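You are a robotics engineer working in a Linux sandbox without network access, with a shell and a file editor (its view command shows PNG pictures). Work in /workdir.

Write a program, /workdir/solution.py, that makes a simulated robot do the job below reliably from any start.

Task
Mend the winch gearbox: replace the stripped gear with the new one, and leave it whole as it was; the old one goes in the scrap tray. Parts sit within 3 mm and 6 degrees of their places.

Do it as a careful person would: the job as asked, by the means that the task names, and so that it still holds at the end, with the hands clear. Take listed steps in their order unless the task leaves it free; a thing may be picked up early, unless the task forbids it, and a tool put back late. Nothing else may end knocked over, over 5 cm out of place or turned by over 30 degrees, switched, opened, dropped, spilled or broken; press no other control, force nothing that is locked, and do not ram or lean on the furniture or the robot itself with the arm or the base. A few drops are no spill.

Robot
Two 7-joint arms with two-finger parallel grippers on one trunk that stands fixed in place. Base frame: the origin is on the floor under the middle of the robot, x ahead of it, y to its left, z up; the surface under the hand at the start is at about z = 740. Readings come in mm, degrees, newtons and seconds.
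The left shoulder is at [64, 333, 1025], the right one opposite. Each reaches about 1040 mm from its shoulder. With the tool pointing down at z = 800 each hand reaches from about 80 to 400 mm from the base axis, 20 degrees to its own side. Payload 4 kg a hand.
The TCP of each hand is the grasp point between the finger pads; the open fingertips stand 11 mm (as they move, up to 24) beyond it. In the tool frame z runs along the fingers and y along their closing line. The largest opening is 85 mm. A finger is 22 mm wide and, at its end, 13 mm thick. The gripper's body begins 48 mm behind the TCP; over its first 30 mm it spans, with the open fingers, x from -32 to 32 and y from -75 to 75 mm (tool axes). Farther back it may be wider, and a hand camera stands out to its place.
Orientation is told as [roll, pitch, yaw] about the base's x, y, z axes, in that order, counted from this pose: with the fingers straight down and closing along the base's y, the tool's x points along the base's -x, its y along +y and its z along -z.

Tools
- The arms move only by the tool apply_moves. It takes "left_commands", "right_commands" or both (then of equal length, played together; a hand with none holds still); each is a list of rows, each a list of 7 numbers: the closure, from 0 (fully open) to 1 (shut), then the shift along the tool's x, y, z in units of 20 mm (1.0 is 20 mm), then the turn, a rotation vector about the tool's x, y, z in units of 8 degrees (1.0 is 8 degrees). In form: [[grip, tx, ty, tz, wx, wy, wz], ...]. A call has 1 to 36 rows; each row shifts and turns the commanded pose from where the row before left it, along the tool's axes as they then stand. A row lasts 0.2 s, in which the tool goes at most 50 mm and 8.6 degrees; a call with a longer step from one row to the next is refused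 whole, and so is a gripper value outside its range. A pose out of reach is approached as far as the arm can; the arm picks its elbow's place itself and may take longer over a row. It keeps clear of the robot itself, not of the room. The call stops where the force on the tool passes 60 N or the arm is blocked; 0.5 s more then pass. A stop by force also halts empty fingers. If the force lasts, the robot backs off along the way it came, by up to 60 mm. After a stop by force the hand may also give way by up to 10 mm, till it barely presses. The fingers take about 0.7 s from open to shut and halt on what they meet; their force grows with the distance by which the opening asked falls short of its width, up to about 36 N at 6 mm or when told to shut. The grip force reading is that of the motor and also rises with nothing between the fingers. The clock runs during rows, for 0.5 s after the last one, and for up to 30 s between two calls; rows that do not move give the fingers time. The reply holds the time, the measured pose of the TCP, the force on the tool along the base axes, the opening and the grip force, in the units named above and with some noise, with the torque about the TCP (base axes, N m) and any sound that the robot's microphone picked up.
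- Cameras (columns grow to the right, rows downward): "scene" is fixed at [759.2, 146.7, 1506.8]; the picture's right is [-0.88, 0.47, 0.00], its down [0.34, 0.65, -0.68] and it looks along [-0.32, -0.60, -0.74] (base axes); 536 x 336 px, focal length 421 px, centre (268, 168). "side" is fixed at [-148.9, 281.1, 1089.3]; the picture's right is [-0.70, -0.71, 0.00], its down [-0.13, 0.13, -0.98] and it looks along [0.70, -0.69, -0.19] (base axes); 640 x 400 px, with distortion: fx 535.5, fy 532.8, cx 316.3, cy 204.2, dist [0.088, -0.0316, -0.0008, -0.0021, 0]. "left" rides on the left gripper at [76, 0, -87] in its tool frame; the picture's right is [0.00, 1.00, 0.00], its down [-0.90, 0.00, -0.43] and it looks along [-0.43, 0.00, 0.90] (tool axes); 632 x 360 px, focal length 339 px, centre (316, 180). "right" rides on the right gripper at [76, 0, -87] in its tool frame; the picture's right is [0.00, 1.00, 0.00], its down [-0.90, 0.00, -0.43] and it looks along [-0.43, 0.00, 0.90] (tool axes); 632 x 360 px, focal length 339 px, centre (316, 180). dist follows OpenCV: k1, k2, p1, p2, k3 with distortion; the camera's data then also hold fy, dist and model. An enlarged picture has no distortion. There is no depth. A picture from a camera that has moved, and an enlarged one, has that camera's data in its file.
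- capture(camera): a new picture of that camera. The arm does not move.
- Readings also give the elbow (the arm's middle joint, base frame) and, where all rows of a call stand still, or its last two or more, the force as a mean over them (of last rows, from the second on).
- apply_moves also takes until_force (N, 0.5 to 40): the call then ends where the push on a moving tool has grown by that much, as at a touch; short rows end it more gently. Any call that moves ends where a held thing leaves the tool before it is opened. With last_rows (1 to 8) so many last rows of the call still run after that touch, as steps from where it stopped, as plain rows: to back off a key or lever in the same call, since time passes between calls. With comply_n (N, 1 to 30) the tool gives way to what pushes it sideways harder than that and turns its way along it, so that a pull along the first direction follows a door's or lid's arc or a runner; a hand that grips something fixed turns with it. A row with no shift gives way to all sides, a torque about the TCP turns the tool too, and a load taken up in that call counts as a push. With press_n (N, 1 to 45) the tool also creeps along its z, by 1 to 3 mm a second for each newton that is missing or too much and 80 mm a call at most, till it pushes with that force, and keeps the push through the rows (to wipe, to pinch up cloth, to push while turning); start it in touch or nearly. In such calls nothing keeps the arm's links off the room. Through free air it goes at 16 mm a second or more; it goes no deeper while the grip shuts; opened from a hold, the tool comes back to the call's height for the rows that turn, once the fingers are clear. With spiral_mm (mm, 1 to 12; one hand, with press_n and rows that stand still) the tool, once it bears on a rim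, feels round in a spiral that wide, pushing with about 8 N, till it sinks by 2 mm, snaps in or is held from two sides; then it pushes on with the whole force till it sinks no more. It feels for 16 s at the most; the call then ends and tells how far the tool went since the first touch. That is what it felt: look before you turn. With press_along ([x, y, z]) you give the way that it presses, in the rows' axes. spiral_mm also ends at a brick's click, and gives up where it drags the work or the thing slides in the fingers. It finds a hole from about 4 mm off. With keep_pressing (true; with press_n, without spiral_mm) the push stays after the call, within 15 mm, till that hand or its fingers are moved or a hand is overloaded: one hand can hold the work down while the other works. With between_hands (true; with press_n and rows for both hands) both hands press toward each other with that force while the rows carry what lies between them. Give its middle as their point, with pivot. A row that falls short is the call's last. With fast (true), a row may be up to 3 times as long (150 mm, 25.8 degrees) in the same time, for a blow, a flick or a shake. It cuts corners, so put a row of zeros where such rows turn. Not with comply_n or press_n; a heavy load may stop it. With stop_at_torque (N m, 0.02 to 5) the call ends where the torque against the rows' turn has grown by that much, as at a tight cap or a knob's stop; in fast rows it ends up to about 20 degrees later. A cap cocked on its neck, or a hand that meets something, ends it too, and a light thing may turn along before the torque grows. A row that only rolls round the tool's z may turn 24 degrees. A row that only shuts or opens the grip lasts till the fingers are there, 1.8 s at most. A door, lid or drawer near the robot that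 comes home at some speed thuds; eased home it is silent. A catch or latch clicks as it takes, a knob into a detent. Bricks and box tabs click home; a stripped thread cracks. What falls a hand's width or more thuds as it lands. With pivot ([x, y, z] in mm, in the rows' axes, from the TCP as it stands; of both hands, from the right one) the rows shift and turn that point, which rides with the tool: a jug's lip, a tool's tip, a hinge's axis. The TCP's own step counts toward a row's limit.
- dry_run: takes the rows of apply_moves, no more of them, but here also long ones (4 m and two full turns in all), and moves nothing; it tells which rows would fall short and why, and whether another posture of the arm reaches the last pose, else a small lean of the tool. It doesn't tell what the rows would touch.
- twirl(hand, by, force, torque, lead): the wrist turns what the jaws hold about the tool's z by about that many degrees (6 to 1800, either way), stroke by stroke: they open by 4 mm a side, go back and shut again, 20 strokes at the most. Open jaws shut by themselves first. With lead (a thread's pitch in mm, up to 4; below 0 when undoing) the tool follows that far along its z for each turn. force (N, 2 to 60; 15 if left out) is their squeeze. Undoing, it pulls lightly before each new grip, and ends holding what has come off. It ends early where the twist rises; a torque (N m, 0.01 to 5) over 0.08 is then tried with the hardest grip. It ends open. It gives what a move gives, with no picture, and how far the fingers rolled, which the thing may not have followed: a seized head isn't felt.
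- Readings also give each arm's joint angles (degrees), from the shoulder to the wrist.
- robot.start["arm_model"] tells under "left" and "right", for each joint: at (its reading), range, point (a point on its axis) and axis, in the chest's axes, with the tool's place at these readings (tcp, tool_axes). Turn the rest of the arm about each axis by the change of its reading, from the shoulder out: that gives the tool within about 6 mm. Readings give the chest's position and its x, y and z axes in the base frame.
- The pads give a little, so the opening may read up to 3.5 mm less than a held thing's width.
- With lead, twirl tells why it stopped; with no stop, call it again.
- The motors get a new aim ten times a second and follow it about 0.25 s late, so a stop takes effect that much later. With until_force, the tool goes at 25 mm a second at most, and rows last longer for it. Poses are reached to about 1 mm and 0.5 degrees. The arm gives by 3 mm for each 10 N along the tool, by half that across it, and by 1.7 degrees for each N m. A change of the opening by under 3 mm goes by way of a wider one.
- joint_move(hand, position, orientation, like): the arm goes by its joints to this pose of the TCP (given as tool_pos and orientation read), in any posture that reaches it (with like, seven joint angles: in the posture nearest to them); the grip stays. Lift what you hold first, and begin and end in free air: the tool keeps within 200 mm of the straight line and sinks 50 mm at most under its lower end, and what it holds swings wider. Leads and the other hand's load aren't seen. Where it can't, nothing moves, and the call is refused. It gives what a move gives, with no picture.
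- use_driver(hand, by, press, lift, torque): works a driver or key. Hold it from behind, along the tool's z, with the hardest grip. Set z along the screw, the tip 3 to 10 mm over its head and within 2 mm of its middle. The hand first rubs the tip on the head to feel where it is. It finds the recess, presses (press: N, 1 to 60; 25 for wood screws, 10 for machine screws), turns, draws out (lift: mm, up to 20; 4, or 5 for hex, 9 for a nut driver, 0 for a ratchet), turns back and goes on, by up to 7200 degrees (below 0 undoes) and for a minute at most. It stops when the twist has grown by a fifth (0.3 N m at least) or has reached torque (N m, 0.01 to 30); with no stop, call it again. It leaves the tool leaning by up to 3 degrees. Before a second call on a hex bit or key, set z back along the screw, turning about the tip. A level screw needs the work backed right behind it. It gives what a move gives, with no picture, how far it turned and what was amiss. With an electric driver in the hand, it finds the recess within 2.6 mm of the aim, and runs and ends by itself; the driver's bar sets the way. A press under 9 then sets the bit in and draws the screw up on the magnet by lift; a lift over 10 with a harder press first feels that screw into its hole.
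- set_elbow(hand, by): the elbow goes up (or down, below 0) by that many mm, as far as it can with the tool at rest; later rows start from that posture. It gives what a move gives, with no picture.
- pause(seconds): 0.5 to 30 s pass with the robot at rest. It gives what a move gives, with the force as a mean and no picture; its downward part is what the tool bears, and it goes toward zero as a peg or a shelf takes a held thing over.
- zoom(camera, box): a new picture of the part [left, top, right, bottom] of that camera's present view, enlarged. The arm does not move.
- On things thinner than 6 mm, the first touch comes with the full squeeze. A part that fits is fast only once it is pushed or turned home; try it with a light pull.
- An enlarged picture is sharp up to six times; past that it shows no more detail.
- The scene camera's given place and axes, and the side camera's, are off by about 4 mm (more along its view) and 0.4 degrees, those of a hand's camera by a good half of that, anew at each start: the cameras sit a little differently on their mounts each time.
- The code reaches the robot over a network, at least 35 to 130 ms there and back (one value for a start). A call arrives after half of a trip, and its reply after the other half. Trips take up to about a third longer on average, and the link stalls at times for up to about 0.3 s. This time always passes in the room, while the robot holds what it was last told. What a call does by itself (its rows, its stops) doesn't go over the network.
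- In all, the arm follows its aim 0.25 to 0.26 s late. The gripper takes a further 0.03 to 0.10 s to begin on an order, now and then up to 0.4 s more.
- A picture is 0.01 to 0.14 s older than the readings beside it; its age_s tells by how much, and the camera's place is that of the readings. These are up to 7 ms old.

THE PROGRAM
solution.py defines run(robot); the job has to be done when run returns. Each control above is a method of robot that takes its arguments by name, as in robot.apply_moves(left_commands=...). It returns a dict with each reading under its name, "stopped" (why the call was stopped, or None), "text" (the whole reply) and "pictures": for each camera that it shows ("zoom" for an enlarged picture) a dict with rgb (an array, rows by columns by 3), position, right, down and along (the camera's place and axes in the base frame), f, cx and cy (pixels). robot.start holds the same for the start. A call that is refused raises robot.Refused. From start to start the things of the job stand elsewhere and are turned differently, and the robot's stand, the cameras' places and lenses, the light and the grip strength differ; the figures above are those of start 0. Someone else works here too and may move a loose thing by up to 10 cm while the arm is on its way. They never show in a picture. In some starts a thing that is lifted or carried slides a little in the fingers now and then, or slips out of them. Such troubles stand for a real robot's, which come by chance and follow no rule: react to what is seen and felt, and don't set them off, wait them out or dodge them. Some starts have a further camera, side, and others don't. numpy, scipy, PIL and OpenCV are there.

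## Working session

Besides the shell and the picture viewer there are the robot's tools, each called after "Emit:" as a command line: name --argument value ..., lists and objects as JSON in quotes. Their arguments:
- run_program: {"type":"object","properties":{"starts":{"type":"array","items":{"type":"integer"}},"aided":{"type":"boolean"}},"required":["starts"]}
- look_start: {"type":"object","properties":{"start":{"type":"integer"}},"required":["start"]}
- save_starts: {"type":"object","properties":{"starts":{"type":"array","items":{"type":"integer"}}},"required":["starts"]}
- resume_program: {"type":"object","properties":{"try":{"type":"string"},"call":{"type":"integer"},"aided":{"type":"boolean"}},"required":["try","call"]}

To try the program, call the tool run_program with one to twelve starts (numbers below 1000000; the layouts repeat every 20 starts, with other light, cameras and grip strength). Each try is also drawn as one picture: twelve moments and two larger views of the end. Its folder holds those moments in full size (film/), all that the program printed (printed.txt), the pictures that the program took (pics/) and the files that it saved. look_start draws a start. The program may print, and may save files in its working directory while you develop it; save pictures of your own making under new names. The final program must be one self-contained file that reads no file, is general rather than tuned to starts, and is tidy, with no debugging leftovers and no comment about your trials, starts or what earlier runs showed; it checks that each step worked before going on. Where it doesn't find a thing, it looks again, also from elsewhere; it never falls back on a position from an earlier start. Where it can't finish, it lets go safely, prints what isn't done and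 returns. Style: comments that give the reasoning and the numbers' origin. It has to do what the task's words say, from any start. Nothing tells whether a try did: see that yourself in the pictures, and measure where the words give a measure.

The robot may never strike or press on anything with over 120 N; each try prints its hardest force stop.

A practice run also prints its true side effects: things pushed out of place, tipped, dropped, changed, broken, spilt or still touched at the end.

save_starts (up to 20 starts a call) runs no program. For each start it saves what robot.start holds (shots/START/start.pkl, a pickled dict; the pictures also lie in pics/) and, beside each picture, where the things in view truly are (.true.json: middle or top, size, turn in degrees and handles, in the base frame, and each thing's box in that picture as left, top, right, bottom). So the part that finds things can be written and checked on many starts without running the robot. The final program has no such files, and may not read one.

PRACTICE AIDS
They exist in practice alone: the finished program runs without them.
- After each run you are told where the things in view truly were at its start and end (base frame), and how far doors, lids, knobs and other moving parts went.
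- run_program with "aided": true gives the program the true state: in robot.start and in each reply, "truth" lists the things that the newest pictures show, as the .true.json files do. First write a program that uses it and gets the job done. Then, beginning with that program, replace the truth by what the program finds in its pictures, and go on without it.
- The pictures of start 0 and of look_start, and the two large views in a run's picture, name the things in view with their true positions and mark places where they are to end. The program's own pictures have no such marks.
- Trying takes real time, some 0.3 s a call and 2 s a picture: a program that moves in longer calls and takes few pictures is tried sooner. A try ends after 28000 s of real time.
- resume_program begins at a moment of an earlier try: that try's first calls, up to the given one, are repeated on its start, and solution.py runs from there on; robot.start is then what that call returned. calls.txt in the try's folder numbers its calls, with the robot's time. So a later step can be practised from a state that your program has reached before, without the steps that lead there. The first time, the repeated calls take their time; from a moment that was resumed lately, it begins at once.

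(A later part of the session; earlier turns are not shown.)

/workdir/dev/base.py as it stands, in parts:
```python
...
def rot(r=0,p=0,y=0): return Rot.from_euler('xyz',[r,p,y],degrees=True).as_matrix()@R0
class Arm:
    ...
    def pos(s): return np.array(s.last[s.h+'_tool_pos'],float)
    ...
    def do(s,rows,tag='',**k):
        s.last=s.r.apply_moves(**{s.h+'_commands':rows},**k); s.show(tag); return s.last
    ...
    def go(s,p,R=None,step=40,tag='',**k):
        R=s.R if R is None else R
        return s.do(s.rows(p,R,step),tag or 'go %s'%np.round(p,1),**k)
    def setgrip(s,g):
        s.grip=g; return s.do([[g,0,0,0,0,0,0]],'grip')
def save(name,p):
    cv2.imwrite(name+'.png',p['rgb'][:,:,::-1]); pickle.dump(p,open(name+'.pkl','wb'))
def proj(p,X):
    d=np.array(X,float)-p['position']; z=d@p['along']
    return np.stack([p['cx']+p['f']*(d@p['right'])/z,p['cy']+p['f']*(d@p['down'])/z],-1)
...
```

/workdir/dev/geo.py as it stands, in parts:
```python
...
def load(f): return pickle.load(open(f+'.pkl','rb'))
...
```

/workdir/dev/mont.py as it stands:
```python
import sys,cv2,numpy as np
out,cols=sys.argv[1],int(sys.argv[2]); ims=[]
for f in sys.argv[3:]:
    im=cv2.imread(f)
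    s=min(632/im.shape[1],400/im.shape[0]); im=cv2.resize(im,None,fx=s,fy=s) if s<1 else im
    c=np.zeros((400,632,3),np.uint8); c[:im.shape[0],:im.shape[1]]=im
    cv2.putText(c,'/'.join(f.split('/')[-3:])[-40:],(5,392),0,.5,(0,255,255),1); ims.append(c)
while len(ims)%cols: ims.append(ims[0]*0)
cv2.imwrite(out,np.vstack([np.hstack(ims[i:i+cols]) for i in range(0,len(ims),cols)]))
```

Emit:
run_program --starts '[0]'

```text
start 0: the program ran to its end; ended at 49 s after 32 calls; force stops 0; side effects: none; picture: runs/007_start0/film.png
truly, at the start (base frame, mm): new gear middle [376.0, -360.0, 751.0], turned 163.0 degrees; gearbox cover middle [538.0, -442.0, 800.0], turned -90.0 degrees; stripped gear middle [538.0, -428.0, 790.0], turned -90.0 degrees; scrap tray top [353.0, -489.0, 744.0], turned 45.0 degrees; folded orange t-shirt middle [405.0, -202.0, 771.0], turned -89.0 degrees; microfiber cloth middle [594.0, -54.0, 759.0]; scrap tray middle [353.0, -489.0, 751.0], turned 45.0 degrees; folded orange t-shirt middle [408.0, -198.0, 750.0], turned -91.0 degrees; scrap cup middle [758.0, -38.0, 770.0], turned -100.0 degrees
truly, at the end (base frame, mm): new gear middle [376.0, -360.0, 751.0], turned 163.0 degrees; gearbox cover middle [538.0, -442.0, 800.0], turned -90.0 degrees; stripped gear middle [538.0, -428.0, 790.0], turned -90.0 degrees; scrap tray top [353.0, -489.0, 744.0], turned 45.0 degrees; scrap tray middle [353.0, -489.0, 751.0], turned 45.0 degrees; folded orange t-shirt middle [405.0, -202.0, 771.0], turned -89.0 degrees; folded orange t-shirt middle [408.0, -198.0, 750.0], turned -91.0 degrees; microfiber cloth middle [594.0, -54.0, 759.0]; gearbox leaflet middle [786.0, -339.0, 873.0], turned -89.0 degrees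; scrap cup middle [758.0, -38.0, 770.0], turned -100.0 degrees
3.6, -434.7, 1378.3]
wall g0.6 yaw0 t 12.3 [448.8, -524.6, 830.4] [0.8, 0.0, 1.9] F [0.4, -0.2, -0.8] T [0.0, 0.01, -0.04] gap 34.0 0.1 stop stopped in row 12 (right hand): the arm was blocked (forearm on something outside); the commanded pose is now the measured one pics []
[-28.1, 33.2, -1.2, 105.7, -0.1, 41.5, -151.0] [260.2, -443.9, 1376.0]
wall g0.8 yaw0 t 18.4 [448.2, -536.9, 832.0] [0.7, 0.0, 1.6] F [-0.5, -2.1, -0.4] T [0.17, -0.02, 0.01] gap 17.1 0.1 stop stopped in row 12 (right hand): the arm was blocked (forearm on something outside); the commanded pose is now the measured one pics []
[-28.9, 33.7, -0.3, 104.6, -0.6, 42.2, -149.2] [262.4, -448.1, 1373.9]
wall g0.6 yaw-30 t 24.7 [449.4, -540.8, 828.7] [0.0, -0.1, -30.0] F [0.2, 0.0, -0.2] T [-0.01, 0.01, -0.02] gap 34.1 0.1 stop stopped in row 11 (right hand): the force on the tool changed by as much as was asked; the commanded pose now lies on the row's line, as far along as the tool got pics []
[-8.9, 36.0, 29.1, 105.5, -24.0, 44.6, -159.3] [305.0, -375.1, 1362.2]
wall g0.6 yaw-55 t 30.9 [449.8, -544.2, 829.3] [-0.1, 0.2, -54.9] F [0.0, 0.3, -0.2] T [-0.01, -0.04, -0.02] gap 34.1 0.0 stop stopped in row 11 (right hand): the force on the tool changed by as much as was asked; the commanded pose now lies on the row's line, as far along as the tool got pics []
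[6.9, 45.3, 57.4, 105.4, -45.8, 56.4, -164.2] [364.0, -300.7, 1316.9]
wall g0.6 yaw30 t 38.1 [451.4, -526.1, 831.4] [-0.1, -0.2, 30.1] F [0.3, -0.5, 0.3] T [-0.01, 0.0, 0.03] gap 34.1 0.1 stop stopped in row 9 (right hand): the force on the tool changed by as much as was asked; the commanded pose now lies on the row's line, as far along as the tool got pics []
[-0.3, 37.5, 39.8, 106.8, -32.3, 47.3, -93.0] [320.6, -339.0, 1356.5]
wall g0.6 yaw60 t 43.3 [448.5, -511.0, 830.0] [0.0, 0.2, 59.5] F [0.0, -0.1, 0.6] T [0.02, -0.01, -0.03] gap 34.1 0.0 stop stopped in row 7 (right hand): the force on the tool changed by as much as was asked; the commanded pose now lies on the row's line, as far along as the tool got pics []
[-2.9, 35.1, 32.2, 108.3, -25.8, 44.0, -71.1] [305.4, -346.3, 1369.2]
wall g0.6 yaw90 t 47.9 [452.5, -502.8, 831.7] [0.0, -0.3, 90.3] F [1.0, 0.2, -0.4] T [-0.01, -0.02, 0.0] gap 34.1 0.1 stop stopped in row 6 (right hand): the force on the tool changed by as much as was asked; the commanded pose now lies on the row's line, as far along as the tool got pics []
[-7.8, 33.5, 23.6, 107.8, -19.5, 42.7, -47.4] [290.8, -367.9, 1372.8]
```

```bash
cd /workdir/runs/007*; cut -c1-190 printed.txt; python3 ../../dev/mont.py /tmp/m.png 3 w0_0.png w6_0.png w6_-30.png w6_-55.png w6_30.png w6_90.png
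```

```text
wall g0 yaw0 t 4.9 [450.1, -519.8, 830.2] [-0.1, 0.0, 0.0] F [-0.1, 0.8, -0.3] T [-0.04, 0.01, 0.0] gap 85.3 0.0 stop stopped in row 8 (right hand): the force on the tool changed by as much 
[-26.6, 32.9, -0.7, 106.4, 0.7, 40.7, -154.6] [263.6, -434.7, 1378.3]
wall g0.6 yaw0 t 12.3 [448.8, -524.6, 830.4] [0.8, 0.0, 1.9] F [0.4, -0.2, -0.8] T [0.0, 0.01, -0.04] gap 34.0 0.1 stop stopped in row 12 (right hand): the arm was blocked (forearm on someth
[-28.1, 33.2, -1.2, 105.7, -0.1, 41.5, -151.0] [260.2, -443.9, 1376.0]
wall g0.8 yaw0 t 18.4 [448.2, -536.9, 832.0] [0.7, 0.0, 1.6] F [-0.5, -2.1, -0.4] T [0.17, -0.02, 0.01] gap 17.1 0.1 stop stopped in row 12 (right hand): the arm was blocked (forearm on some
[-28.9, 33.7, -0.3, 104.6, -0.6, 42.2, -149.2] [262.4, -448.1, 1373.9]
wall g0.6 yaw-30 t 24.7 [449.4, -540.8, 828.7] [0.0, -0.1, -30.0] F [0.2, 0.0, -0.2] T [-0.01, 0.01, -0.02] gap 34.1 0.1 stop stopped in row 11 (right hand): the force on the tool changed by
[-8.9, 36.0, 29.1, 105.5, -24.0, 44.6, -159.3] [305.0, -375.1, 1362.2]
wall g0.6 yaw-55 t 30.9 [449.8, -544.2, 829.3] [-0.1, 0.2, -54.9] F [0.0, 0.3, -0.2] T [-0.01, -0.04, -0.02] gap 34.1 0.0 stop stopped in row 11 (right hand): the force on the tool changed b
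[6.9, 45.3, 57.4, 105.4, -45.8, 56.4, -164.2] [364.0, -300.7, 1316.9]
wall g0.6 yaw30 t 38.1 [451.4, -526.1, 831.4] [-0.1, -0.2, 30.1] F [0.3, -0.5, 0.3] T [-0.01, 0.0, 0.03] gap 34.1 0.1 stop stopped in row 9 (right hand): the force on the tool changed by as 
[-0.3, 37.5, 39.8, 106.8, -32.3, 47.3, -93.0] [320.6, -339.0, 1356.5]
wall g0.6 yaw60 t 43.3 [448.5, -511.0, 830.0] [0.0, 0.2, 59.5] F [0.0, -0.1, 0.6] T [0.02, -0.01, -0.03] gap 34.1 0.0 stop stopped in row 7 (right hand): the force on the tool changed by as 
[-2.9, 35.1, 32.2, 108.3, -25.8, 44.0, -71.1] [305.4, -346.3, 1369.2]
wall g0.6 yaw90 t 47.9 [452.5, -502.8, 831.7] [0.0, -0.3, 90.3] F [1.0, 0.2, -0.4] T [-0.01, -0.02, 0.0] gap 34.1 0.1 stop stopped in row 6 (right hand): the force on the tool changed by as 
[-7.8, 33.5, 23.6, 107.8, -19.5, 42.7, -47.4] [290.8, -367.9, 1372.8]
```

View /tmp/m.png

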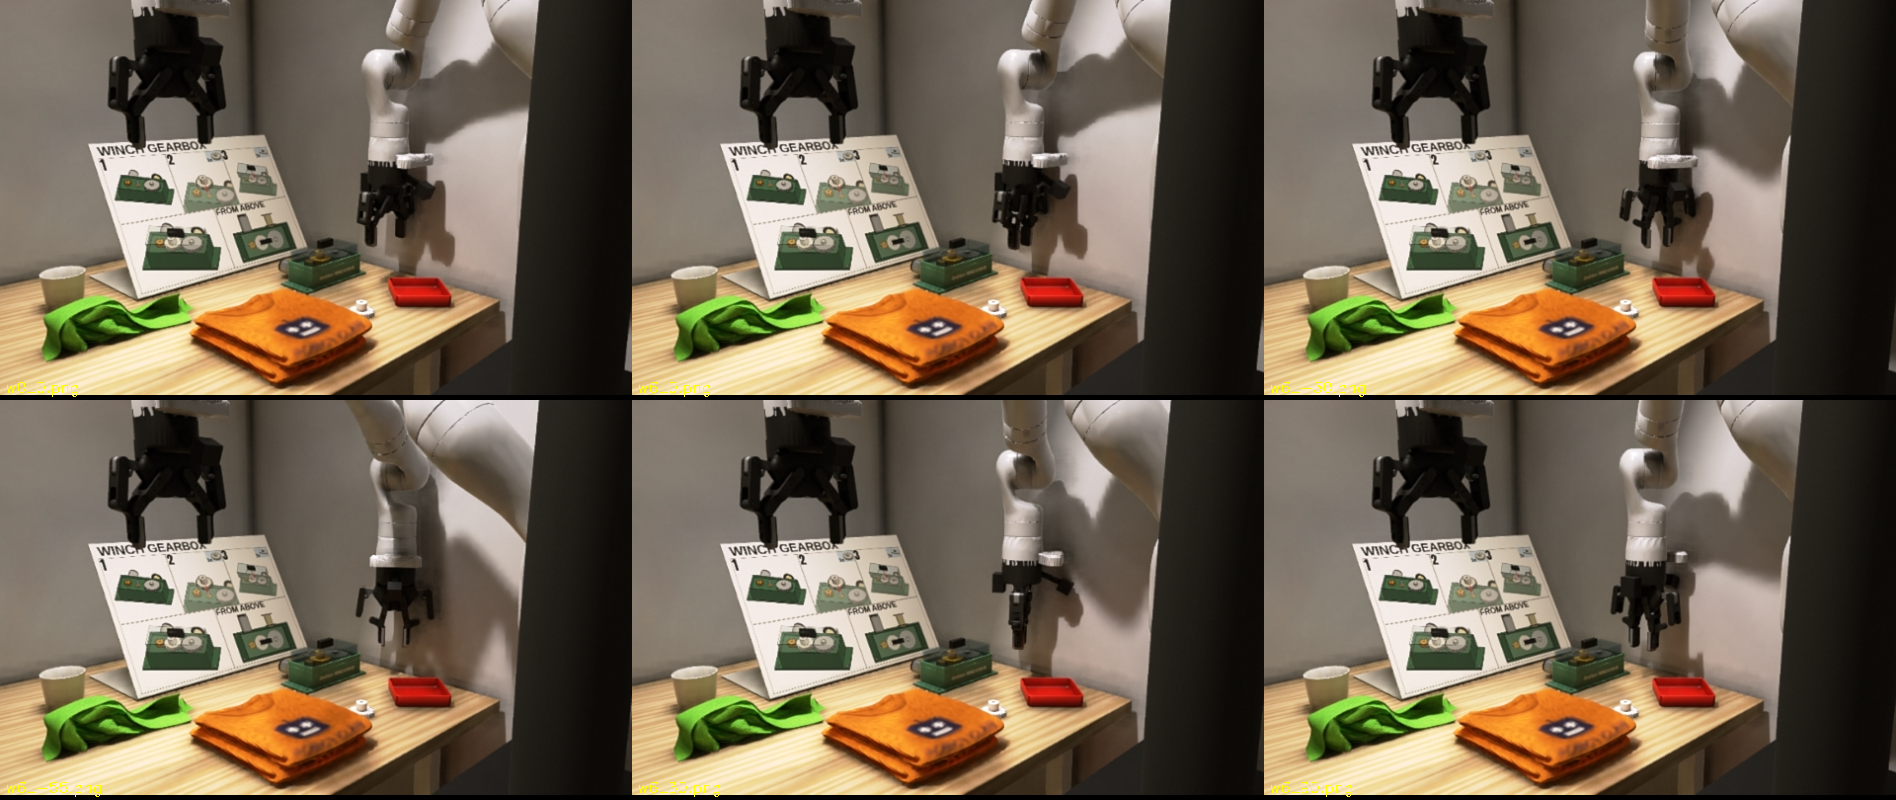

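```bash
cd /workdir; python3 - <<'E'
import pickle,numpy as np,sys
sys.path.insert(0,'dev')
from base import *
for i in range(0,20,2):
    s=pickle.load(open(f'shots/{i}/start.pkl','rb')); p=s['pictures']['right']; R=rot(*s['right_orientation'])
    print(i,np.round(R.T@(p['position']-s['right_tool_pos']),1),np.round(R.T@p['along'],4),np.round(R.T@p['right'],4),s['right_joint angles'])
E
cat >> dev/base.py <<'E'
def turn(yaw=0,lean=0):
    return Rot.from_euler('z',yaw,degrees=True).as_matrix()@rot(0,-lean,0)
def mv(a,p,R,step=25,still=2,**k):
    rows=a.rows(p,R,step)+[[a.grip,0,0,0,0,0,0]]*still
    while len(rows)>36:
        a.do(rows[:30],'part',**k); rows=rows[30:]
    return a.do(rows,'mv %s'%np.round(p,1),**k)
def fin(a,p,R,tol=0.8,n=4):
    p=np.array(p,float); mv(a,p,R,step=15,still=1)
    for i in range(n):
        if np.linalg.norm((a.pos-p)*[1,1,.7])<tol: break
        a.go(a.pos+(p-a.pos)*0.7,R)
E
cat dev/base.py > solution.py; cat >> solution.py <<'E'
def run(robot):
    a=Arm(robot); a.show=lambda t='': print(t,a.pos,a.last['right_orientation'],a.last['right_contact_force'],a.last['right_finger_gap'],(a.last['stopped'] or '')[:90])
    known={}
    def note(r):
        for t in r.get('truth',[]):
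            if 'centre' in t: known[t['name']]=t
    def shot(name,X=None,half=None):
        if X is None:
            r=robot.capture(camera='right'); p=r['pictures']['right']
        else:
            R=a.R; c=a.pos+R@[77,0,-87]
            cam=dict(position=c,right=R@[0,1,0],down=R@[-.9025,0,-.431],along=R@[-.431,0,.9025],f=339.3,cx=316,cy=180)
            u,v=proj(cam,X); hv=half*360/632
            u=np.clip(u,half,632-half); v=np.clip(v,hv,360-hv)
            r=robot.zoom(camera='right',box=[int(u-half),int(v-hv),int(u+half),int(v+hv)]); p=r['pictures']['zoom']
        note(r); p=dict(p); p['tool']=(a.pos,a.R); p['gap']=a.last['right_finger_gap']; p['truth']=dict(known); p['keys']=list(r)
        save(name,p); return p
    note(robot.start)
    T=lambda n: np.array(known[n]['centre'])
    G=T('gearbox cover')
    l=Arm(robot,'left'); mv(l,[420,220,1080],rot(),step=40,still=0)
    mv(a,[max(G[0]-250,260),G[1]+30,1040],rot()); shot('svA'); shot('svAz',T('new gear'),60)
    mv(a,[G[0]-40,G[1]+110,1000],rot()); shot('svB')
    B=G*[1,1,0]+[0,0,787]
    def calib(tag):
        mv(a,B+[0,0,110],turn(0)); shot(tag+'0',B,150)
        mv(a,B+[0,10,100],turn(-40)); shot(tag+'1',B,190)
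        mv(a,B+[0,10,125],turn(45)); shot(tag+'2',B,180)
        mv(a,B+[-25,0,100],turn(0,22)); shot(tag+'3',B,170)
    calib('cb')
    a.grip=0.38
    mv(a,G+[0,0,65],rot()); shot('cov_pre',G+[0,0,5],200)
    fin(a,G+[0,0,33],rot())
    a.setgrip(1.0); shot('cov_grip')
    mv(a,a.pos+[0,0,12],rot(),step=3,still=0); mv(a,G+[0,0,68],rot(),step=10); shot('cov_held1')
    P=G+[35,165,0]
    mv(a,P+[0,0,68],rot()); shot('cov_held2')
    mv(a,P+[0,0,8],rot(),step=15)
    a.go(P+[0,0,-15],rot(),step=3,until_force=4,tag='touch'); a.setgrip(0.38)
    mv(a,P+[0,0,60],rot(),step=15); shot('park1',P-[0,0,30],170)
    a.grip=0
    mv(a,P+[-30,-20,140],rot()); shot('park2')
    S=T('stripped gear')
    calib('ob')
    a.grip=0.66
    mv(a,S+[0,0,55],rot()); shot('old_pre',S,120)
    fin(a,S+[0,0,24.5],rot()); a.setgrip(1.0)
    mv(a,a.pos+[0,0,28],rot(),step=3); shot('old_held1',a.pos-[0,0,25],100)
    Y=T('scrap tray')
    wall=G[1]-153
    def pose(y): return turn(-45,12) if y-wall<95 else turn(0,0)
    mv(a,[Y[0],max(Y[1],wall+100),850],rot()); shot('tray1'); shot('old_held2',a.pos-[0,0,25],100)
    Y=T('scrap tray'); Yd=[Y[0],max(Y[1],wall+90)]
    mv(a,[*Yd,795],rot(),step=15); a.go([*Yd,770],rot(),step=3,until_force=4,tag='touch'); a.setgrip(0.6)
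    mv(a,[*Yd,880],rot()); a.setgrip(0); shot('tray2')
    calib('eb')
    N=T('new gear'); R=pose(N[1])
    mv(a,[N[0],max(N[1],wall+100),880],rot()); shot('new1'); N=T('new gear'); shot('new1z',N,70); a.grip=0.62
    mv(a,N+[0,0,75],R); shot('new2z',N,80); print(a.last['right_joint angles'])
    fin(a,N+[0,0,24.5],R); shot('new3z',N,110); a.setgrip(1.0)
    mv(a,a.pos+[0,0,20],R,step=8); shot('new_held1',a.pos-[0,0,25],100)
    mv(a,a.pos+[0,0,55],R,step=15)
    R2=turn(0,12) if N[1]-wall<95 else rot()
    mv(a,S+[0,0,60],R2); shot('new_held2',a.pos-[0,0,25],100); shot('new_held3',a.pos-[0,0,40],200)
    fin(a,S+[0,0,47],R2)
    a.go(S+[0,0,20],R2,step=2,until_force=6,tag='ins')
    ax=R2.T@[0,0,1]
    for s in [1,1,1,-1,-1,-1,-1,-1,-1,1,1,1]:
        if a.pos[2]<S[2]+26: break
        a.do([[1,0,0,0,*(ax*s/8)]]*3,'turn',press_n=5,press_along=list(-ax),pivot=list(-ax*25))
    a.setgrip(0.66); mv(a,S+[0,0,70],rot(),step=10); a.grip=0
    mv(a,B+[0,0,110],turn(0)); shot('done0',B,150)
    mv(a,B+[-25,0,100],turn(0,22)); shot('done1',B,170)
    mv(a,P+[0,0,90],rot()); shot('park3'); P=T('gearbox cover'); a.grip=0.38
    fin(a,P+[0,0,33],rot()); a.setgrip(1.0)
    mv(a,P+[0,0,106],rot(),step=15); shot('cov_held3')
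    mv(a,G+[0,0,68],rot()); fin(a,G+[0,0,46],rot()); shot('cov_held4')
    a.go(G+[0,0,28],rot(),step=2,until_force=6,tag='cover in'); a.setgrip(0.38)
    mv(a,B+[0,0,110],turn(0)); shot('end0',B,150)
E
```

```text
0 [ 77.2  -0.5 -87. ] [-4.307e-01 -5.000e-04  9.025e-01] [-1.1e-03  1.0e+00  1.0e-04] [-43.8, -4.7, -14.3, 109.1, -1.2, 75.5, -150.2]
2 [ 74.4   0.2 -87. ] [-4.306e-01  4.000e-04  9.025e-01] [ 6.e-04  1.e+00 -2.e-04] [-4.4, 6.8, 29.6, 104.7, -3.6, 69.4, -144.9]
4 [ 74.2   0.1 -87.3] [-4.308e-01 -6.000e-04  9.025e-01] [-8.e-04  1.e+00  2.e-04] [4.7, 26.8, 45.3, 79.7, -18.9, 81.2, -139.7]
6 [ 76.9  -0.3 -87.4] [-4.281e-01 -7.000e-04  9.036e-01] [1.e-04 1.e+00 7.e-04] [24.7, 13.9, 57.8, 86.3, -11.7, 86.2, -146.8]
8 [ 77.   -0.5 -87.1] [-0.4313  0.0012  0.9022] [ 5.e-04  1.e+00 -1.e-03] [-1.7, 8.7, 32.8, 102.7, -5.0, 70.1, -144.1]
10 [ 77.6   0.  -87.1] [-4.314e-01 -2.000e-04  9.022e-01] [3.e-04 1.e+00 4.e-04] [-95.9, -27.4, -54.0, 105.5, -21.9, 91.4, -135.3]
12 [ 75.1   1.5 -87.3] [-4.296e-01 -2.000e-04  9.030e-01] [-0.e+00  1.e+00  3.e-04] [4.2, 14.5, 38.3, 96.5, -9.4, 72.3, -143.9]
14 [ 74.7  -1.2 -87. ] [-4.312e-01 -2.000e-04  9.022e-01] [-9.e-04  1.e+00 -2.e-04] [23.8, 13.5, 56.8, 86.1, -11.3, 86.4, -147.0]
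16 [ 73.9  -1.  -87. ] [-4.302e-01 -4.000e-04  9.028e-01] [8.e-04 1.e+00 9.e-04] [-96.3, -27.8, -51.7, 104.2, -21.6, 93.6, -133.3]
18 [ 75.3   1.  -87.1] [-4.287e-01 -7.000e-04  9.034e-01] [-8.e-04  1.e+00  4.e-04] [-95.6, -26.5, -57.6, 112.0, -22.3, 83.5, -136.3]
```

Emit:
run_program --starts '[0,1,14]' --aided true

```text
start 0: the program ran to its end; ended at 124 s after 109 calls; force stops 0; side effects: none; picture: runs/008_start0/film.png
truly, at the start (base frame, mm): new gear middle [376.0, -360.0, 751.0], turned 163.0 degrees; gearbox cover middle [538.0, -442.0, 800.0], turned -90.0 degrees; stripped gear middle [538.0, -428.0, 790.0], turned -90.0 degrees; scrap tray top [353.0, -489.0, 744.0], turned 45.0 degrees; folded orange t-shirt middle [405.0, -202.0, 771.0], turned -89.0 degrees; microfiber cloth middle [594.0, -54.0, 759.0]; scrap tray middle [353.0, -489.0, 751.0], turned 45.0 degrees; folded orange t-shirt middle [408.0, -198.0, 750.0], turned -91.0 degrees; scrap cup middle [758.0, -38.0, 770.0], turned -100.0 degrees
truly, at the end (base frame, mm): new gear middle [538.0, -428.0, 790.0], turned 158.0 degrees; gearbox cover middle [538.0, -443.0, 800.0], turned -90.0 degrees; stripped gear middle [352.0, -489.0, 755.0], turned -90.0 degrees; scrap tray top [353.0, -489.0, 744.0], turned 45.0 degrees; scrap tray middle [353.0, -489.0, 751.0], turned 45.0 degrees; gearbox leaflet middle [786.0, -339.0, 873.0], turned -89.0 degrees; folded orange t-shirt middle [405.0, -202.0, 771.0], turned -89.0 degrees; folded orange t-shirt middle [408.0, -198.0, 750.0], turned -91.0 degrees; microfiber cloth middle [594.0, -54.0, 759.0]
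] [ 375.5 -359.4  776.3] [-0.3, 0.1, 0.0] [0.7, -0.9, 0.4] 32.8 
go [ 375.8 -359.8  775.7] [ 376.2 -360.1  776. ] [0.3, 0.4, 0.0] [-0.9, 0.2, -0.6] 32.8 
grip [ 376.3 -360.   776.1] [0.3, 0.4, 0.0] [-0.6, -0.2, 0.3] 16.8 
mv [ 376.3 -360.   796.1] [ 376.2 -359.1  795.2] [0.1, -0.1, 0.0] [0.6, 0.4, -1.4] 16.8 
mv [ 376.2 -359.1  850.2] [ 376.1 -360.   850. ] [-0.3, -0.1, 0.0] [0.5, 0.2, -0.3] 16.8 
mv [ 538. -428.  850.] [ 535.3 -429.9  849.8] [0.1, -0.1, 0.0] [0.4, 0.5, -0.2] 16.8 
mv [ 538. -428.  837.] [ 538.8 -425.6  836. ] [0.0, 0.0, -0.1] [0.8, 0.4, -0.4] 16.8 
go [ 538.2 -427.3  836.7] [ 538.3 -427.5  836.9] [0.0, 0.0, -0.1] [0.3, -0.4, -0.1] 16.8 
ins [ 538.4 -428.1  815.3] [0.0, 0.0, 0.0] [-0.2, -0.2, -0.1] 16.8 stopped in row 14 (right hand): the force on the tool changed by as much as was asked; the
grip [ 538.2 -428.9  815.3] [0.0, 0.0, -0.1] [-0.6, -0.1, -0.4] 28.9 
mv [ 538. -428.  860.] [ 537.3 -427.4  859.4] [0.0, 0.0, 0.0] [-0.6, 0.1, 0.3] 28.9 
mv [ 538. -442.  897.] [ 537.8 -441.9  897.8] [0.0, 0.0, -0.1] [0.0, 0.4, -0.6] 85.3 
mv [ 513. -442.  887.] [ 514.9 -441.2  886.3] [-0.1, -21.9, 0.3] [0.7, 0.2, -0.7] 85.3 
mv [ 573. -277.  890.] [ 571.4 -278.   890.3] [-0.1, 0.1, 0.0] [0.2, -0.5, 0.7] 85.3 
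mv [ 573. -277.  795.] [ 573.8 -275.9  794.9] [-0.1, 0.1, 0.0] [0.6, -0.6, 0.3] 52.9 
go [ 573.2 -276.7  795. ] [ 573.8 -276.   795. ] [0.4, -0.1, 0.0] [-0.5, -0.4, 0.5] 52.9 
go [ 573.2 -276.7  795. ] [ 573.2 -276.3  795.2] [-0.1, 0.1, 0.0] [-0.2, -0.2, 0.2] 52.9 
grip [ 573.2 -276.8  794.3] [-0.1, 0.1, 0.0] [-0.3, 0.6, 1.3] 36.1 
mv [ 573. -277.  868.] [ 573.3 -277.6  869.1] [0.0, 0.0, 0.0] [0.0, 0.1, -1.4] 36.1 
mv [ 538. -442.  868.] [ 537.2 -439.6  867. ] [0.0, 0.0, 0.0] [1.1, -0.3, -0.2] 36.1 
mv [ 538. -442.  846.] [ 538.9 -444.4  844.9] [0.0, 0.0, 0.0] [-1.1, 0.5, -0.3] 36.1 
go [ 538.3 -442.7  845.7] [ 538.2 -443.1  845.9] [0.0, 0.0, 0.0] [-0.6, 0.9, -0.4] 36.1 
go [ 538.1 -442.3  846. ] [ 538.2 -443.1  845.7] [0.0, 0.0, 0.0] [-0.5, 0.0, -0.7] 36.1 
go [ 538.1 -442.3  845.9] [ 537.8 -441.6  847.5] [0.0, 0.0, 0.0] [-0.1, 0.2, 0.3] 36.1 
go [ 537.9 -441.9  846.4] [ 537.9 -441.5  846.5] [0.0, 0.0, 0.0] [0.0, -0.7, -0.9] 36.1 
cover in [ 538.5 -442.4  832.5] [0.0, 0.1, 0.2] [-2.0, -0.5, -1.7] 36.1 stopped in row 9 (right hand): the force on the tool changed by as much as was asked; the 
grip [ 538.8 -442.3  832.8] [0.0, 0.0, 0.2] [-0.1, -0.6, 0.6] 52.6 
mv [ 538. -442.  897.] [ 538.2 -441.1  896.7] [0.0, -0.1, -0.3] [-1.1, 0.1, 0.8] 52.6

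start 1: the program ran to its end; ended at 128 s after 106 calls; force stops 0; side effects: none; picture: runs/008_start1/film.png
truly, at the start (base frame, mm): new gear middle [532.0, -450.0, 751.0], turned -6.0 degrees; gearbox cover middle [638.0, -442.0, 800.0], turned -90.0 degrees; stripped gear middle [638.0, -428.0, 790.0], turned -90.0 degrees; scrap tray top [422.0, -430.0, 744.0], turned -95.0 degrees; scrap tray middle [422.0, -430.0, 751.0], turned -95.0 degrees; folded orange t-shirt middle [505.0, -202.0, 771.0], turned -89.0 degrees; folded orange t-shirt middle [508.0, -198.0, 750.0], turned -91.0 degrees
truly, at the end (base frame, mm): new gear middle [639.0, -428.0, 790.0], turned -6.0 degrees; gearbox cover middle [638.0, -442.0, 800.0], turned -90.0 degrees; stripped gear middle [423.0, -432.0, 755.0], turned -90.0 degrees; scrap tray top [422.0, -430.0, 744.0], turned -95.0 degrees; scrap tray middle [422.0, -430.0, 751.0], turned -95.0 degrees; gearbox leaflet middle [901.0, -354.0, 873.0], turned -91.0 degrees; folded orange t-shirt middle [505.0, -202.0, 771.0], turned -89.0 degrees; folded orange t-shirt middle [508.0, -198.0, 750.0], turned -91.0 degrees; microfiber cloth middle [694.0, -54.0, 759.0]
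32.3 -450.   775.3] [0.0, -0.2, 0.0] [0.2, 0.1, -0.4] 31.9 
grip [ 532.8 -449.7  775.4] [0.1, 0.2, 0.0] [0.1, -0.1, 0.3] 18.0 
mv [ 532.8 -449.7  795.4] [ 532.6 -448.6  795.9] [0.0, -0.2, 0.0] [0.2, 0.4, -0.2] 18.0 
mv [ 532.6 -448.6  850.9] [ 531.7 -448.7  850.3] [0.0, -0.2, 0.0] [0.1, 0.5, -0.5] 18.0 
mv [ 638. -428.  850.] [ 637.7 -427.4  850. ] [-0.4, 0.3, -0.1] [0.4, -0.9, 0.3] 18.0 
mv [ 638. -428.  837.] [ 638.1 -428.6  836.1] [0.1, 0.1, -0.1] [-0.6, -0.8, -0.3] 18.0 
go [ 638.  -428.2  836.7] [ 638.  -428.5  837.1] [0.1, 0.2, -0.1] [-0.7, 0.4, -0.3] 18.0 
ins [ 638.4 -428.6  814.6] [0.0, -0.3, 0.4] [-0.1, 0.5, 1.2] 18.0 stopped in row 14 (right hand): the force on the tool changed by as much as was asked; the
grip [ 639.6 -428.7  814.5] [0.0, -0.3, 0.4] [0.5, 0.2, 0.1] 28.8 
mv [ 638. -428.  860.] [ 638.2 -428.5  859.4] [0.1, 0.1, 0.0] [-0.6, 0.2, 0.7] 28.8 
mv [ 638. -442.  897.] [ 637.2 -442.2  897.3] [-0.1, -0.2, -0.1] [-0.8, 0.3, -0.5] 85.2 
mv [ 613. -442.  887.] [ 612.5 -441.3  887.7] [0.0, -21.7, 0.2] [-0.2, -0.1, -0.3] 85.2 
mv [ 673. -277.  890.] [ 674.5 -276.1  889.8] [0.0, -0.1, 0.0] [0.2, -1.0, -0.4] 85.2 
mv [ 673. -277.  795.] [ 672.2 -277.6  795.3] [0.0, -0.1, 0.0] [-0.5, 0.5, -0.5] 53.5 
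go [ 672.8 -277.2  795.1] [ 673.3 -278.1  795.3] [0.0, -0.1, 0.0] [0.4, 0.0, 0.2] 53.5 
go [ 673.1 -277.3  795.1] [ 673.5 -276.8  794.1] [0.0, -0.1, 0.0] [0.2, 0.2, 0.1] 53.5 
go [ 673.2 -276.9  794.7] [ 673.4 -276.9  795.1] [0.0, -0.1, 0.0] [-0.4, 1.3, 1.2] 53.5 
grip [ 673.6 -276.6  795.5] [0.1, 0.3, 0.1] [-0.2, 0.5, 0.1] 36.0 
mv [ 673. -277.  868.] [ 673.2 -277.8  867.1] [0.0, 0.1, -0.3] [0.5, -0.4, 0.4] 36.0 
mv [ 638. -442.  868.] [ 637.7 -440.7  868.7] [-0.1, -0.1, 0.0] [-0.2, -0.4, -0.8] 36.0 
mv [ 638. -442.  846.] [ 637.2 -442.6  846.8] [-0.1, -0.1, 0.0] [-0.2, -0.4, -0.6] 36.0 
go [ 637.8 -442.2  846.2] [ 637.2 -442.4  846.4] [-0.1, -0.1, 0.0] [1.2, 0.5, -1.2] 36.0 
go [ 637.8 -442.1  846.1] [ 639.  -442.6  845.2] [-0.1, -0.1, 0.0] [-0.3, 0.6, -0.8] 36.0 
go [ 638.3 -442.2  845.8] [ 639.  -442.5  844.9] [0.5, 0.3, 0.0] [0.5, -0.4, 0.0] 36.0 
go [ 638.3 -442.2  845.7] [ 637.9 -441.4  846.9] [-0.1, -0.1, 0.0] [0.5, 0.1, -1.5] 36.0 
cover in [ 639.1 -442.3  833.6] [0.1, 0.0, 0.1] [3.9, -0.5, -0.7] 36.0 stopped in row 10 (right hand): the force on the tool changed by as much as was asked; the
grip [ 637.3 -441.7  833.8] [0.1, 0.1, 0.1] [-1.1, -1.0, 0.1] 53.3 
mv [ 638. -442.  897.] [ 637.6 -443.6  897.2] [0.1, 0.0, 0.1] [0.7, 0.0, 0.1] 53.3

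start 14: the program ran to its end; ended at 136 s after 116 calls; force stops 0; side effects: none; picture: runs/008_start14/film.png
truly, at the start (base frame, mm): new gear middle [473.0, -536.0, 751.0], turned 170.0 degrees; gearbox cover middle [538.0, -442.0, 800.0], turned -90.0 degrees; stripped gear middle [538.0, -428.0, 790.0], turned -90.0 degrees; scrap tray top [394.0, -402.0, 744.0], turned -112.0 degrees; microfiber cloth middle [594.0, -54.0, 759.0]; folded orange t-shirt middle [405.0, -202.0, 771.0], turned -89.0 degrees; scrap tray middle [394.0, -402.0, 751.0], turned -112.0 degrees; folded orange t-shirt middle [408.0, -198.0, 750.0], turned -91.0 degrees; scrap cup middle [758.0, -38.0, 770.0], turned -100.0 degrees; gearbox leaflet middle [795.0, -338.0, 873.0], turned -87.0 degrees
truly, at the end (base frame, mm): new gear middle [538.0, -428.0, 790.0], turned -156.0 degrees; gearbox cover middle [538.0, -442.0, 804.0], turned -91.0 degrees; stripped gear middle [393.0, -402.0, 755.0], turned -90.0 degrees; scrap tray top [394.0, -402.0, 744.0], turned -112.0 degrees; scrap tray middle [394.0, -402.0, 751.0], turned -112.0 degrees; gearbox leaflet middle [795.0, -338.0, 873.0], turned -87.0 degrees; folded orange t-shirt middle [405.0, -202.0, 771.0], turned -89.0 degrees; folded orange t-shirt middle [408.0, -198.0, 750.0], turned -91.0 degrees; microfiber cloth middle [594.0, -54.0, 759.0]
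474.3 -536.1  849.9] [-0.1, -12.0, -44.9] [0.0, 0.0, -0.5] 17.0 
mv [ 538. -428.  850.] [ 536.9 -430.6  850.4] [0.3, -12.4, -0.1] [-0.6, 0.7, -0.5] 16.9 
mv [ 538. -428.  837.] [ 537.8 -428.   836.5] [0.0, -12.0, -0.1] [0.2, 0.3, -0.5] 16.9 
ins [ 538.1 -427.7  817.6] [-0.1, -11.9, -0.1] [-2.6, -1.8, 0.9] 16.9 stopped in row 13 (right hand): the force on the tool changed by as much as was asked; the
turn [ 538.2 -427.7  817.6] [-0.3, -11.9, 3.1] [-2.4, -2.1, 4.9] 16.9 
turn [ 538.2 -427.7  817.6] [-0.2, -11.7, 5.9] [-2.8, -1.6, 5.2] 16.9 
turn [ 538.3 -427.7  817.6] [-0.1, -11.6, 9.0] [-1.0, -2.5, 2.9] 16.9 
turn [ 538.3 -427.7  817.6] [-0.5, -11.8, 6.1] [-2.7, -1.8, 4.1] 16.9 
turn [ 538.3 -427.7  817.6] [-0.4, -11.8, 3.2] [-1.8, -1.2, 4.3] 16.9 
turn [ 538.3 -427.8  817.6] [-0.2, -11.7, 0.1] [-3.0, -1.6, 6.4] 16.9 
turn [ 538.3 -427.7  817.6] [-0.4, -11.8, -2.7] [-3.9, -2.3, 6.3] 16.9 
turn [ 538.3 -427.6  817.6] [-0.4, -11.7, -5.8] [-2.9, -3.3, 3.2] 16.9 
turn [ 538.4 -427.7  817.6] [-0.3, -11.6, -8.7] [-1.5, -2.4, 4.1] 16.9 
turn [ 538.4 -427.7  817.6] [-0.3, -11.5, -5.8] [-2.0, -1.6, 4.5] 16.9 
turn [ 538.2 -427.6  817.6] [-0.4, -12.0, -3.1] [-2.5, -2.4, 4.9] 16.9 
turn [ 538.2 -427.7  817.6] [-0.3, -11.8, 0.0] [-1.6, -2.7, 4.3] 16.9 
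grip [ 538.2 -427.6  817.6] [-0.2, -11.8, 0.1] [0.4, 0.1, 0.2] 28.8 
mv [ 538. -428.  860.] [ 537.6 -425.7  857.4] [0.0, 0.1, 0.0] [0.6, 0.3, 0.9] 28.8 
mv [ 538. -442.  897.] [ 538.1 -442.8  896.4] [-0.1, -0.1, -0.1] [0.6, -0.1, -0.2] 85.2 
mv [ 513. -442.  887.] [ 513.2 -441.2  888.1] [0.2, -22.2, 0.0] [-0.5, 0.2, -0.3] 85.2 
mv [ 573. -277.  890.] [ 573.8 -279.   890.1] [-0.1, 0.1, 0.0] [0.3, -0.5, 0.9] 85.2 
mv [ 573. -277.  795.] [ 570.3 -276.2  795.9] [-0.1, 0.1, 0.0] [-0.6, -0.9, 0.5] 53.4 
go [ 572.2 -276.8  795.3] [ 572.5 -277.1  794.8] [-0.1, 0.1, 0.0] [0.3, 0.5, 0.2] 53.4 
grip [ 572.5 -277.   794.8] [-0.2, 0.1, 0.0] [0.0, -0.4, -0.3] 35.9 
mv [ 573. -277.  868.] [ 573.4 -276.   866.1] [0.3, 0.3, 0.0] [0.4, -0.7, -0.3] 35.9 
mv [ 538. -442.  868.] [ 537.2 -442.   868.4] [0.0, -0.4, 0.1] [0.4, 0.2, -0.8] 35.9 
mv [ 538. -442.  846.] [ 538.5 -442.4  846.5] [0.0, -0.2, 0.1] [-0.1, 0.4, -0.5] 35.9 
cover in [ 539.8 -442.9  840.6] [-0.2, -0.4, 0.2] [-0.8, 0.5, -0.2] 35.9 stopped in row 6 (right hand): the force on the tool changed by as much as was asked; the 
grip [ 540.  -443.4  840.5] [-0.1, 0.3, 0.2] [-0.9, 0.0, -0.3] 52.9 
mv [ 538. -442.  897.] [ 535.9 -442.1  895.7] [0.3, 0.0, -0.3] [-1.1, -0.1, -0.3] 52.9
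```

```bash
cd /workdir/runs/008_start14; grep -n -B12 -A8 "^grip" printed.txt | sed -n '/473\./,$p' | head -20 | cut -c1-130; python3 ../../dev/mont.py /tmp/m.png 3 svA.png svB.png cb0.png cb1.png cb3.png park1.png new2z.png new3z.png new_held1.png new_held2.png done1.png cov_held3.png cov_held4.png end0.png eb1.png
```

```text
41-mv [ 473. -495.  880.] [ 473.2 -494.8  879. ] [0.0, -0.3, 0.2] [0.2, 0.4, -0.1] 85.1 
42-mv [ 473. -536.  826.] [ 471.5 -535.4  825.4] [-0.1, -12.0, -45.0] [0.0, -1.3, 0.0] 31.8 
43-[13.9, 41.8, 56.7, 114.9, -54.5, 39.0, -150.2]
44-mv [ 473.  -536.   775.5] [ 473.3 -535.5  776.5] [0.0, -12.0, -45.0] [0.0, -0.4, 1.3] 31.8 
45-go [ 473.1 -535.8  775.8] [ 473.3 -535.6  776.4] [0.1, -12.0, -45.0] [0.4, -0.1, 1.7] 32.3 
46-go [ 473.1 -535.9  775.8] [ 473.3 -535.8  776.2] [0.1, -11.9, -44.8] [0.0, 0.9, 2.3] 32.3 
47:grip [ 474.  -536.8  778.6] [0.0, -12.1, -44.8] [-0.5, 0.7, 7.4] 17.0 
48-mv [ 474.  -536.8  798.6] [ 473.9 -537.5  794.1] [-0.3, -11.9, -45.3] [0.1, -0.2, -0.1] 17.0 
49-mv [ 473.9 -537.5  849.1] [ 474.3 -536.1  849.9] [-0.1, -12.0, -44.9] [0.0, 0.0, -0.5] 17.0 
50-mv [ 538. -428.  850.] [ 536.9 -430.6  850.4] [0.3, -12.4, -0.1] [-0.6, 0.7, -0.5] 16.9 
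51-mv [ 538. -428.  837.] [ 537.8 -428.   836.5] [0.0, -12.0, -0.1] [0.2, 0.3, -0.5] 16.9 
52-ins [ 538.1 -427.7  817.6] [-0.1, -11.9, -0.1] [-2.6, -1.8, 0.9] 16.9 stopped in row 13 (right hand): the force on the tool cha
53-turn [ 538.2 -427.7  817.6] [-0.3, -11.9, 3.1] [-2.4, -2.1, 4.9] 16.9 
54-turn [ 538.2 -427.7  817.6] [-0.2, -11.7, 5.9] [-2.8, -1.6, 5.2] 16.9 
55-turn [ 538.3 -427.7  817.6] [-0.1, -11.6, 9.0] [-1.0, -2.5, 2.9] 16.9 
56-turn [ 538.3 -427.7  817.6] [-0.5, -11.8, 6.1] [-2.7, -1.8, 4.1] 16.9 
57-turn [ 538.3 -427.7  817.6] [-0.4, -11.8, 3.2] [-1.8, -1.2, 4.3] 16.9 
58-turn [ 538.3 -427.8  817.6] [-0.2, -11.7, 0.1] [-3.0, -1.6, 6.4] 16.9 
59-turn [ 538.3 -427.7  817.6] [-0.4, -11.8, -2.7] [-3.9, -2.3, 6.3] 16.9 
60-turn [ 538.3 -427.6  817.6] [-0.4, -11.7, -5.8] [-2.9, -3.3, 3.2] 16.9 
```

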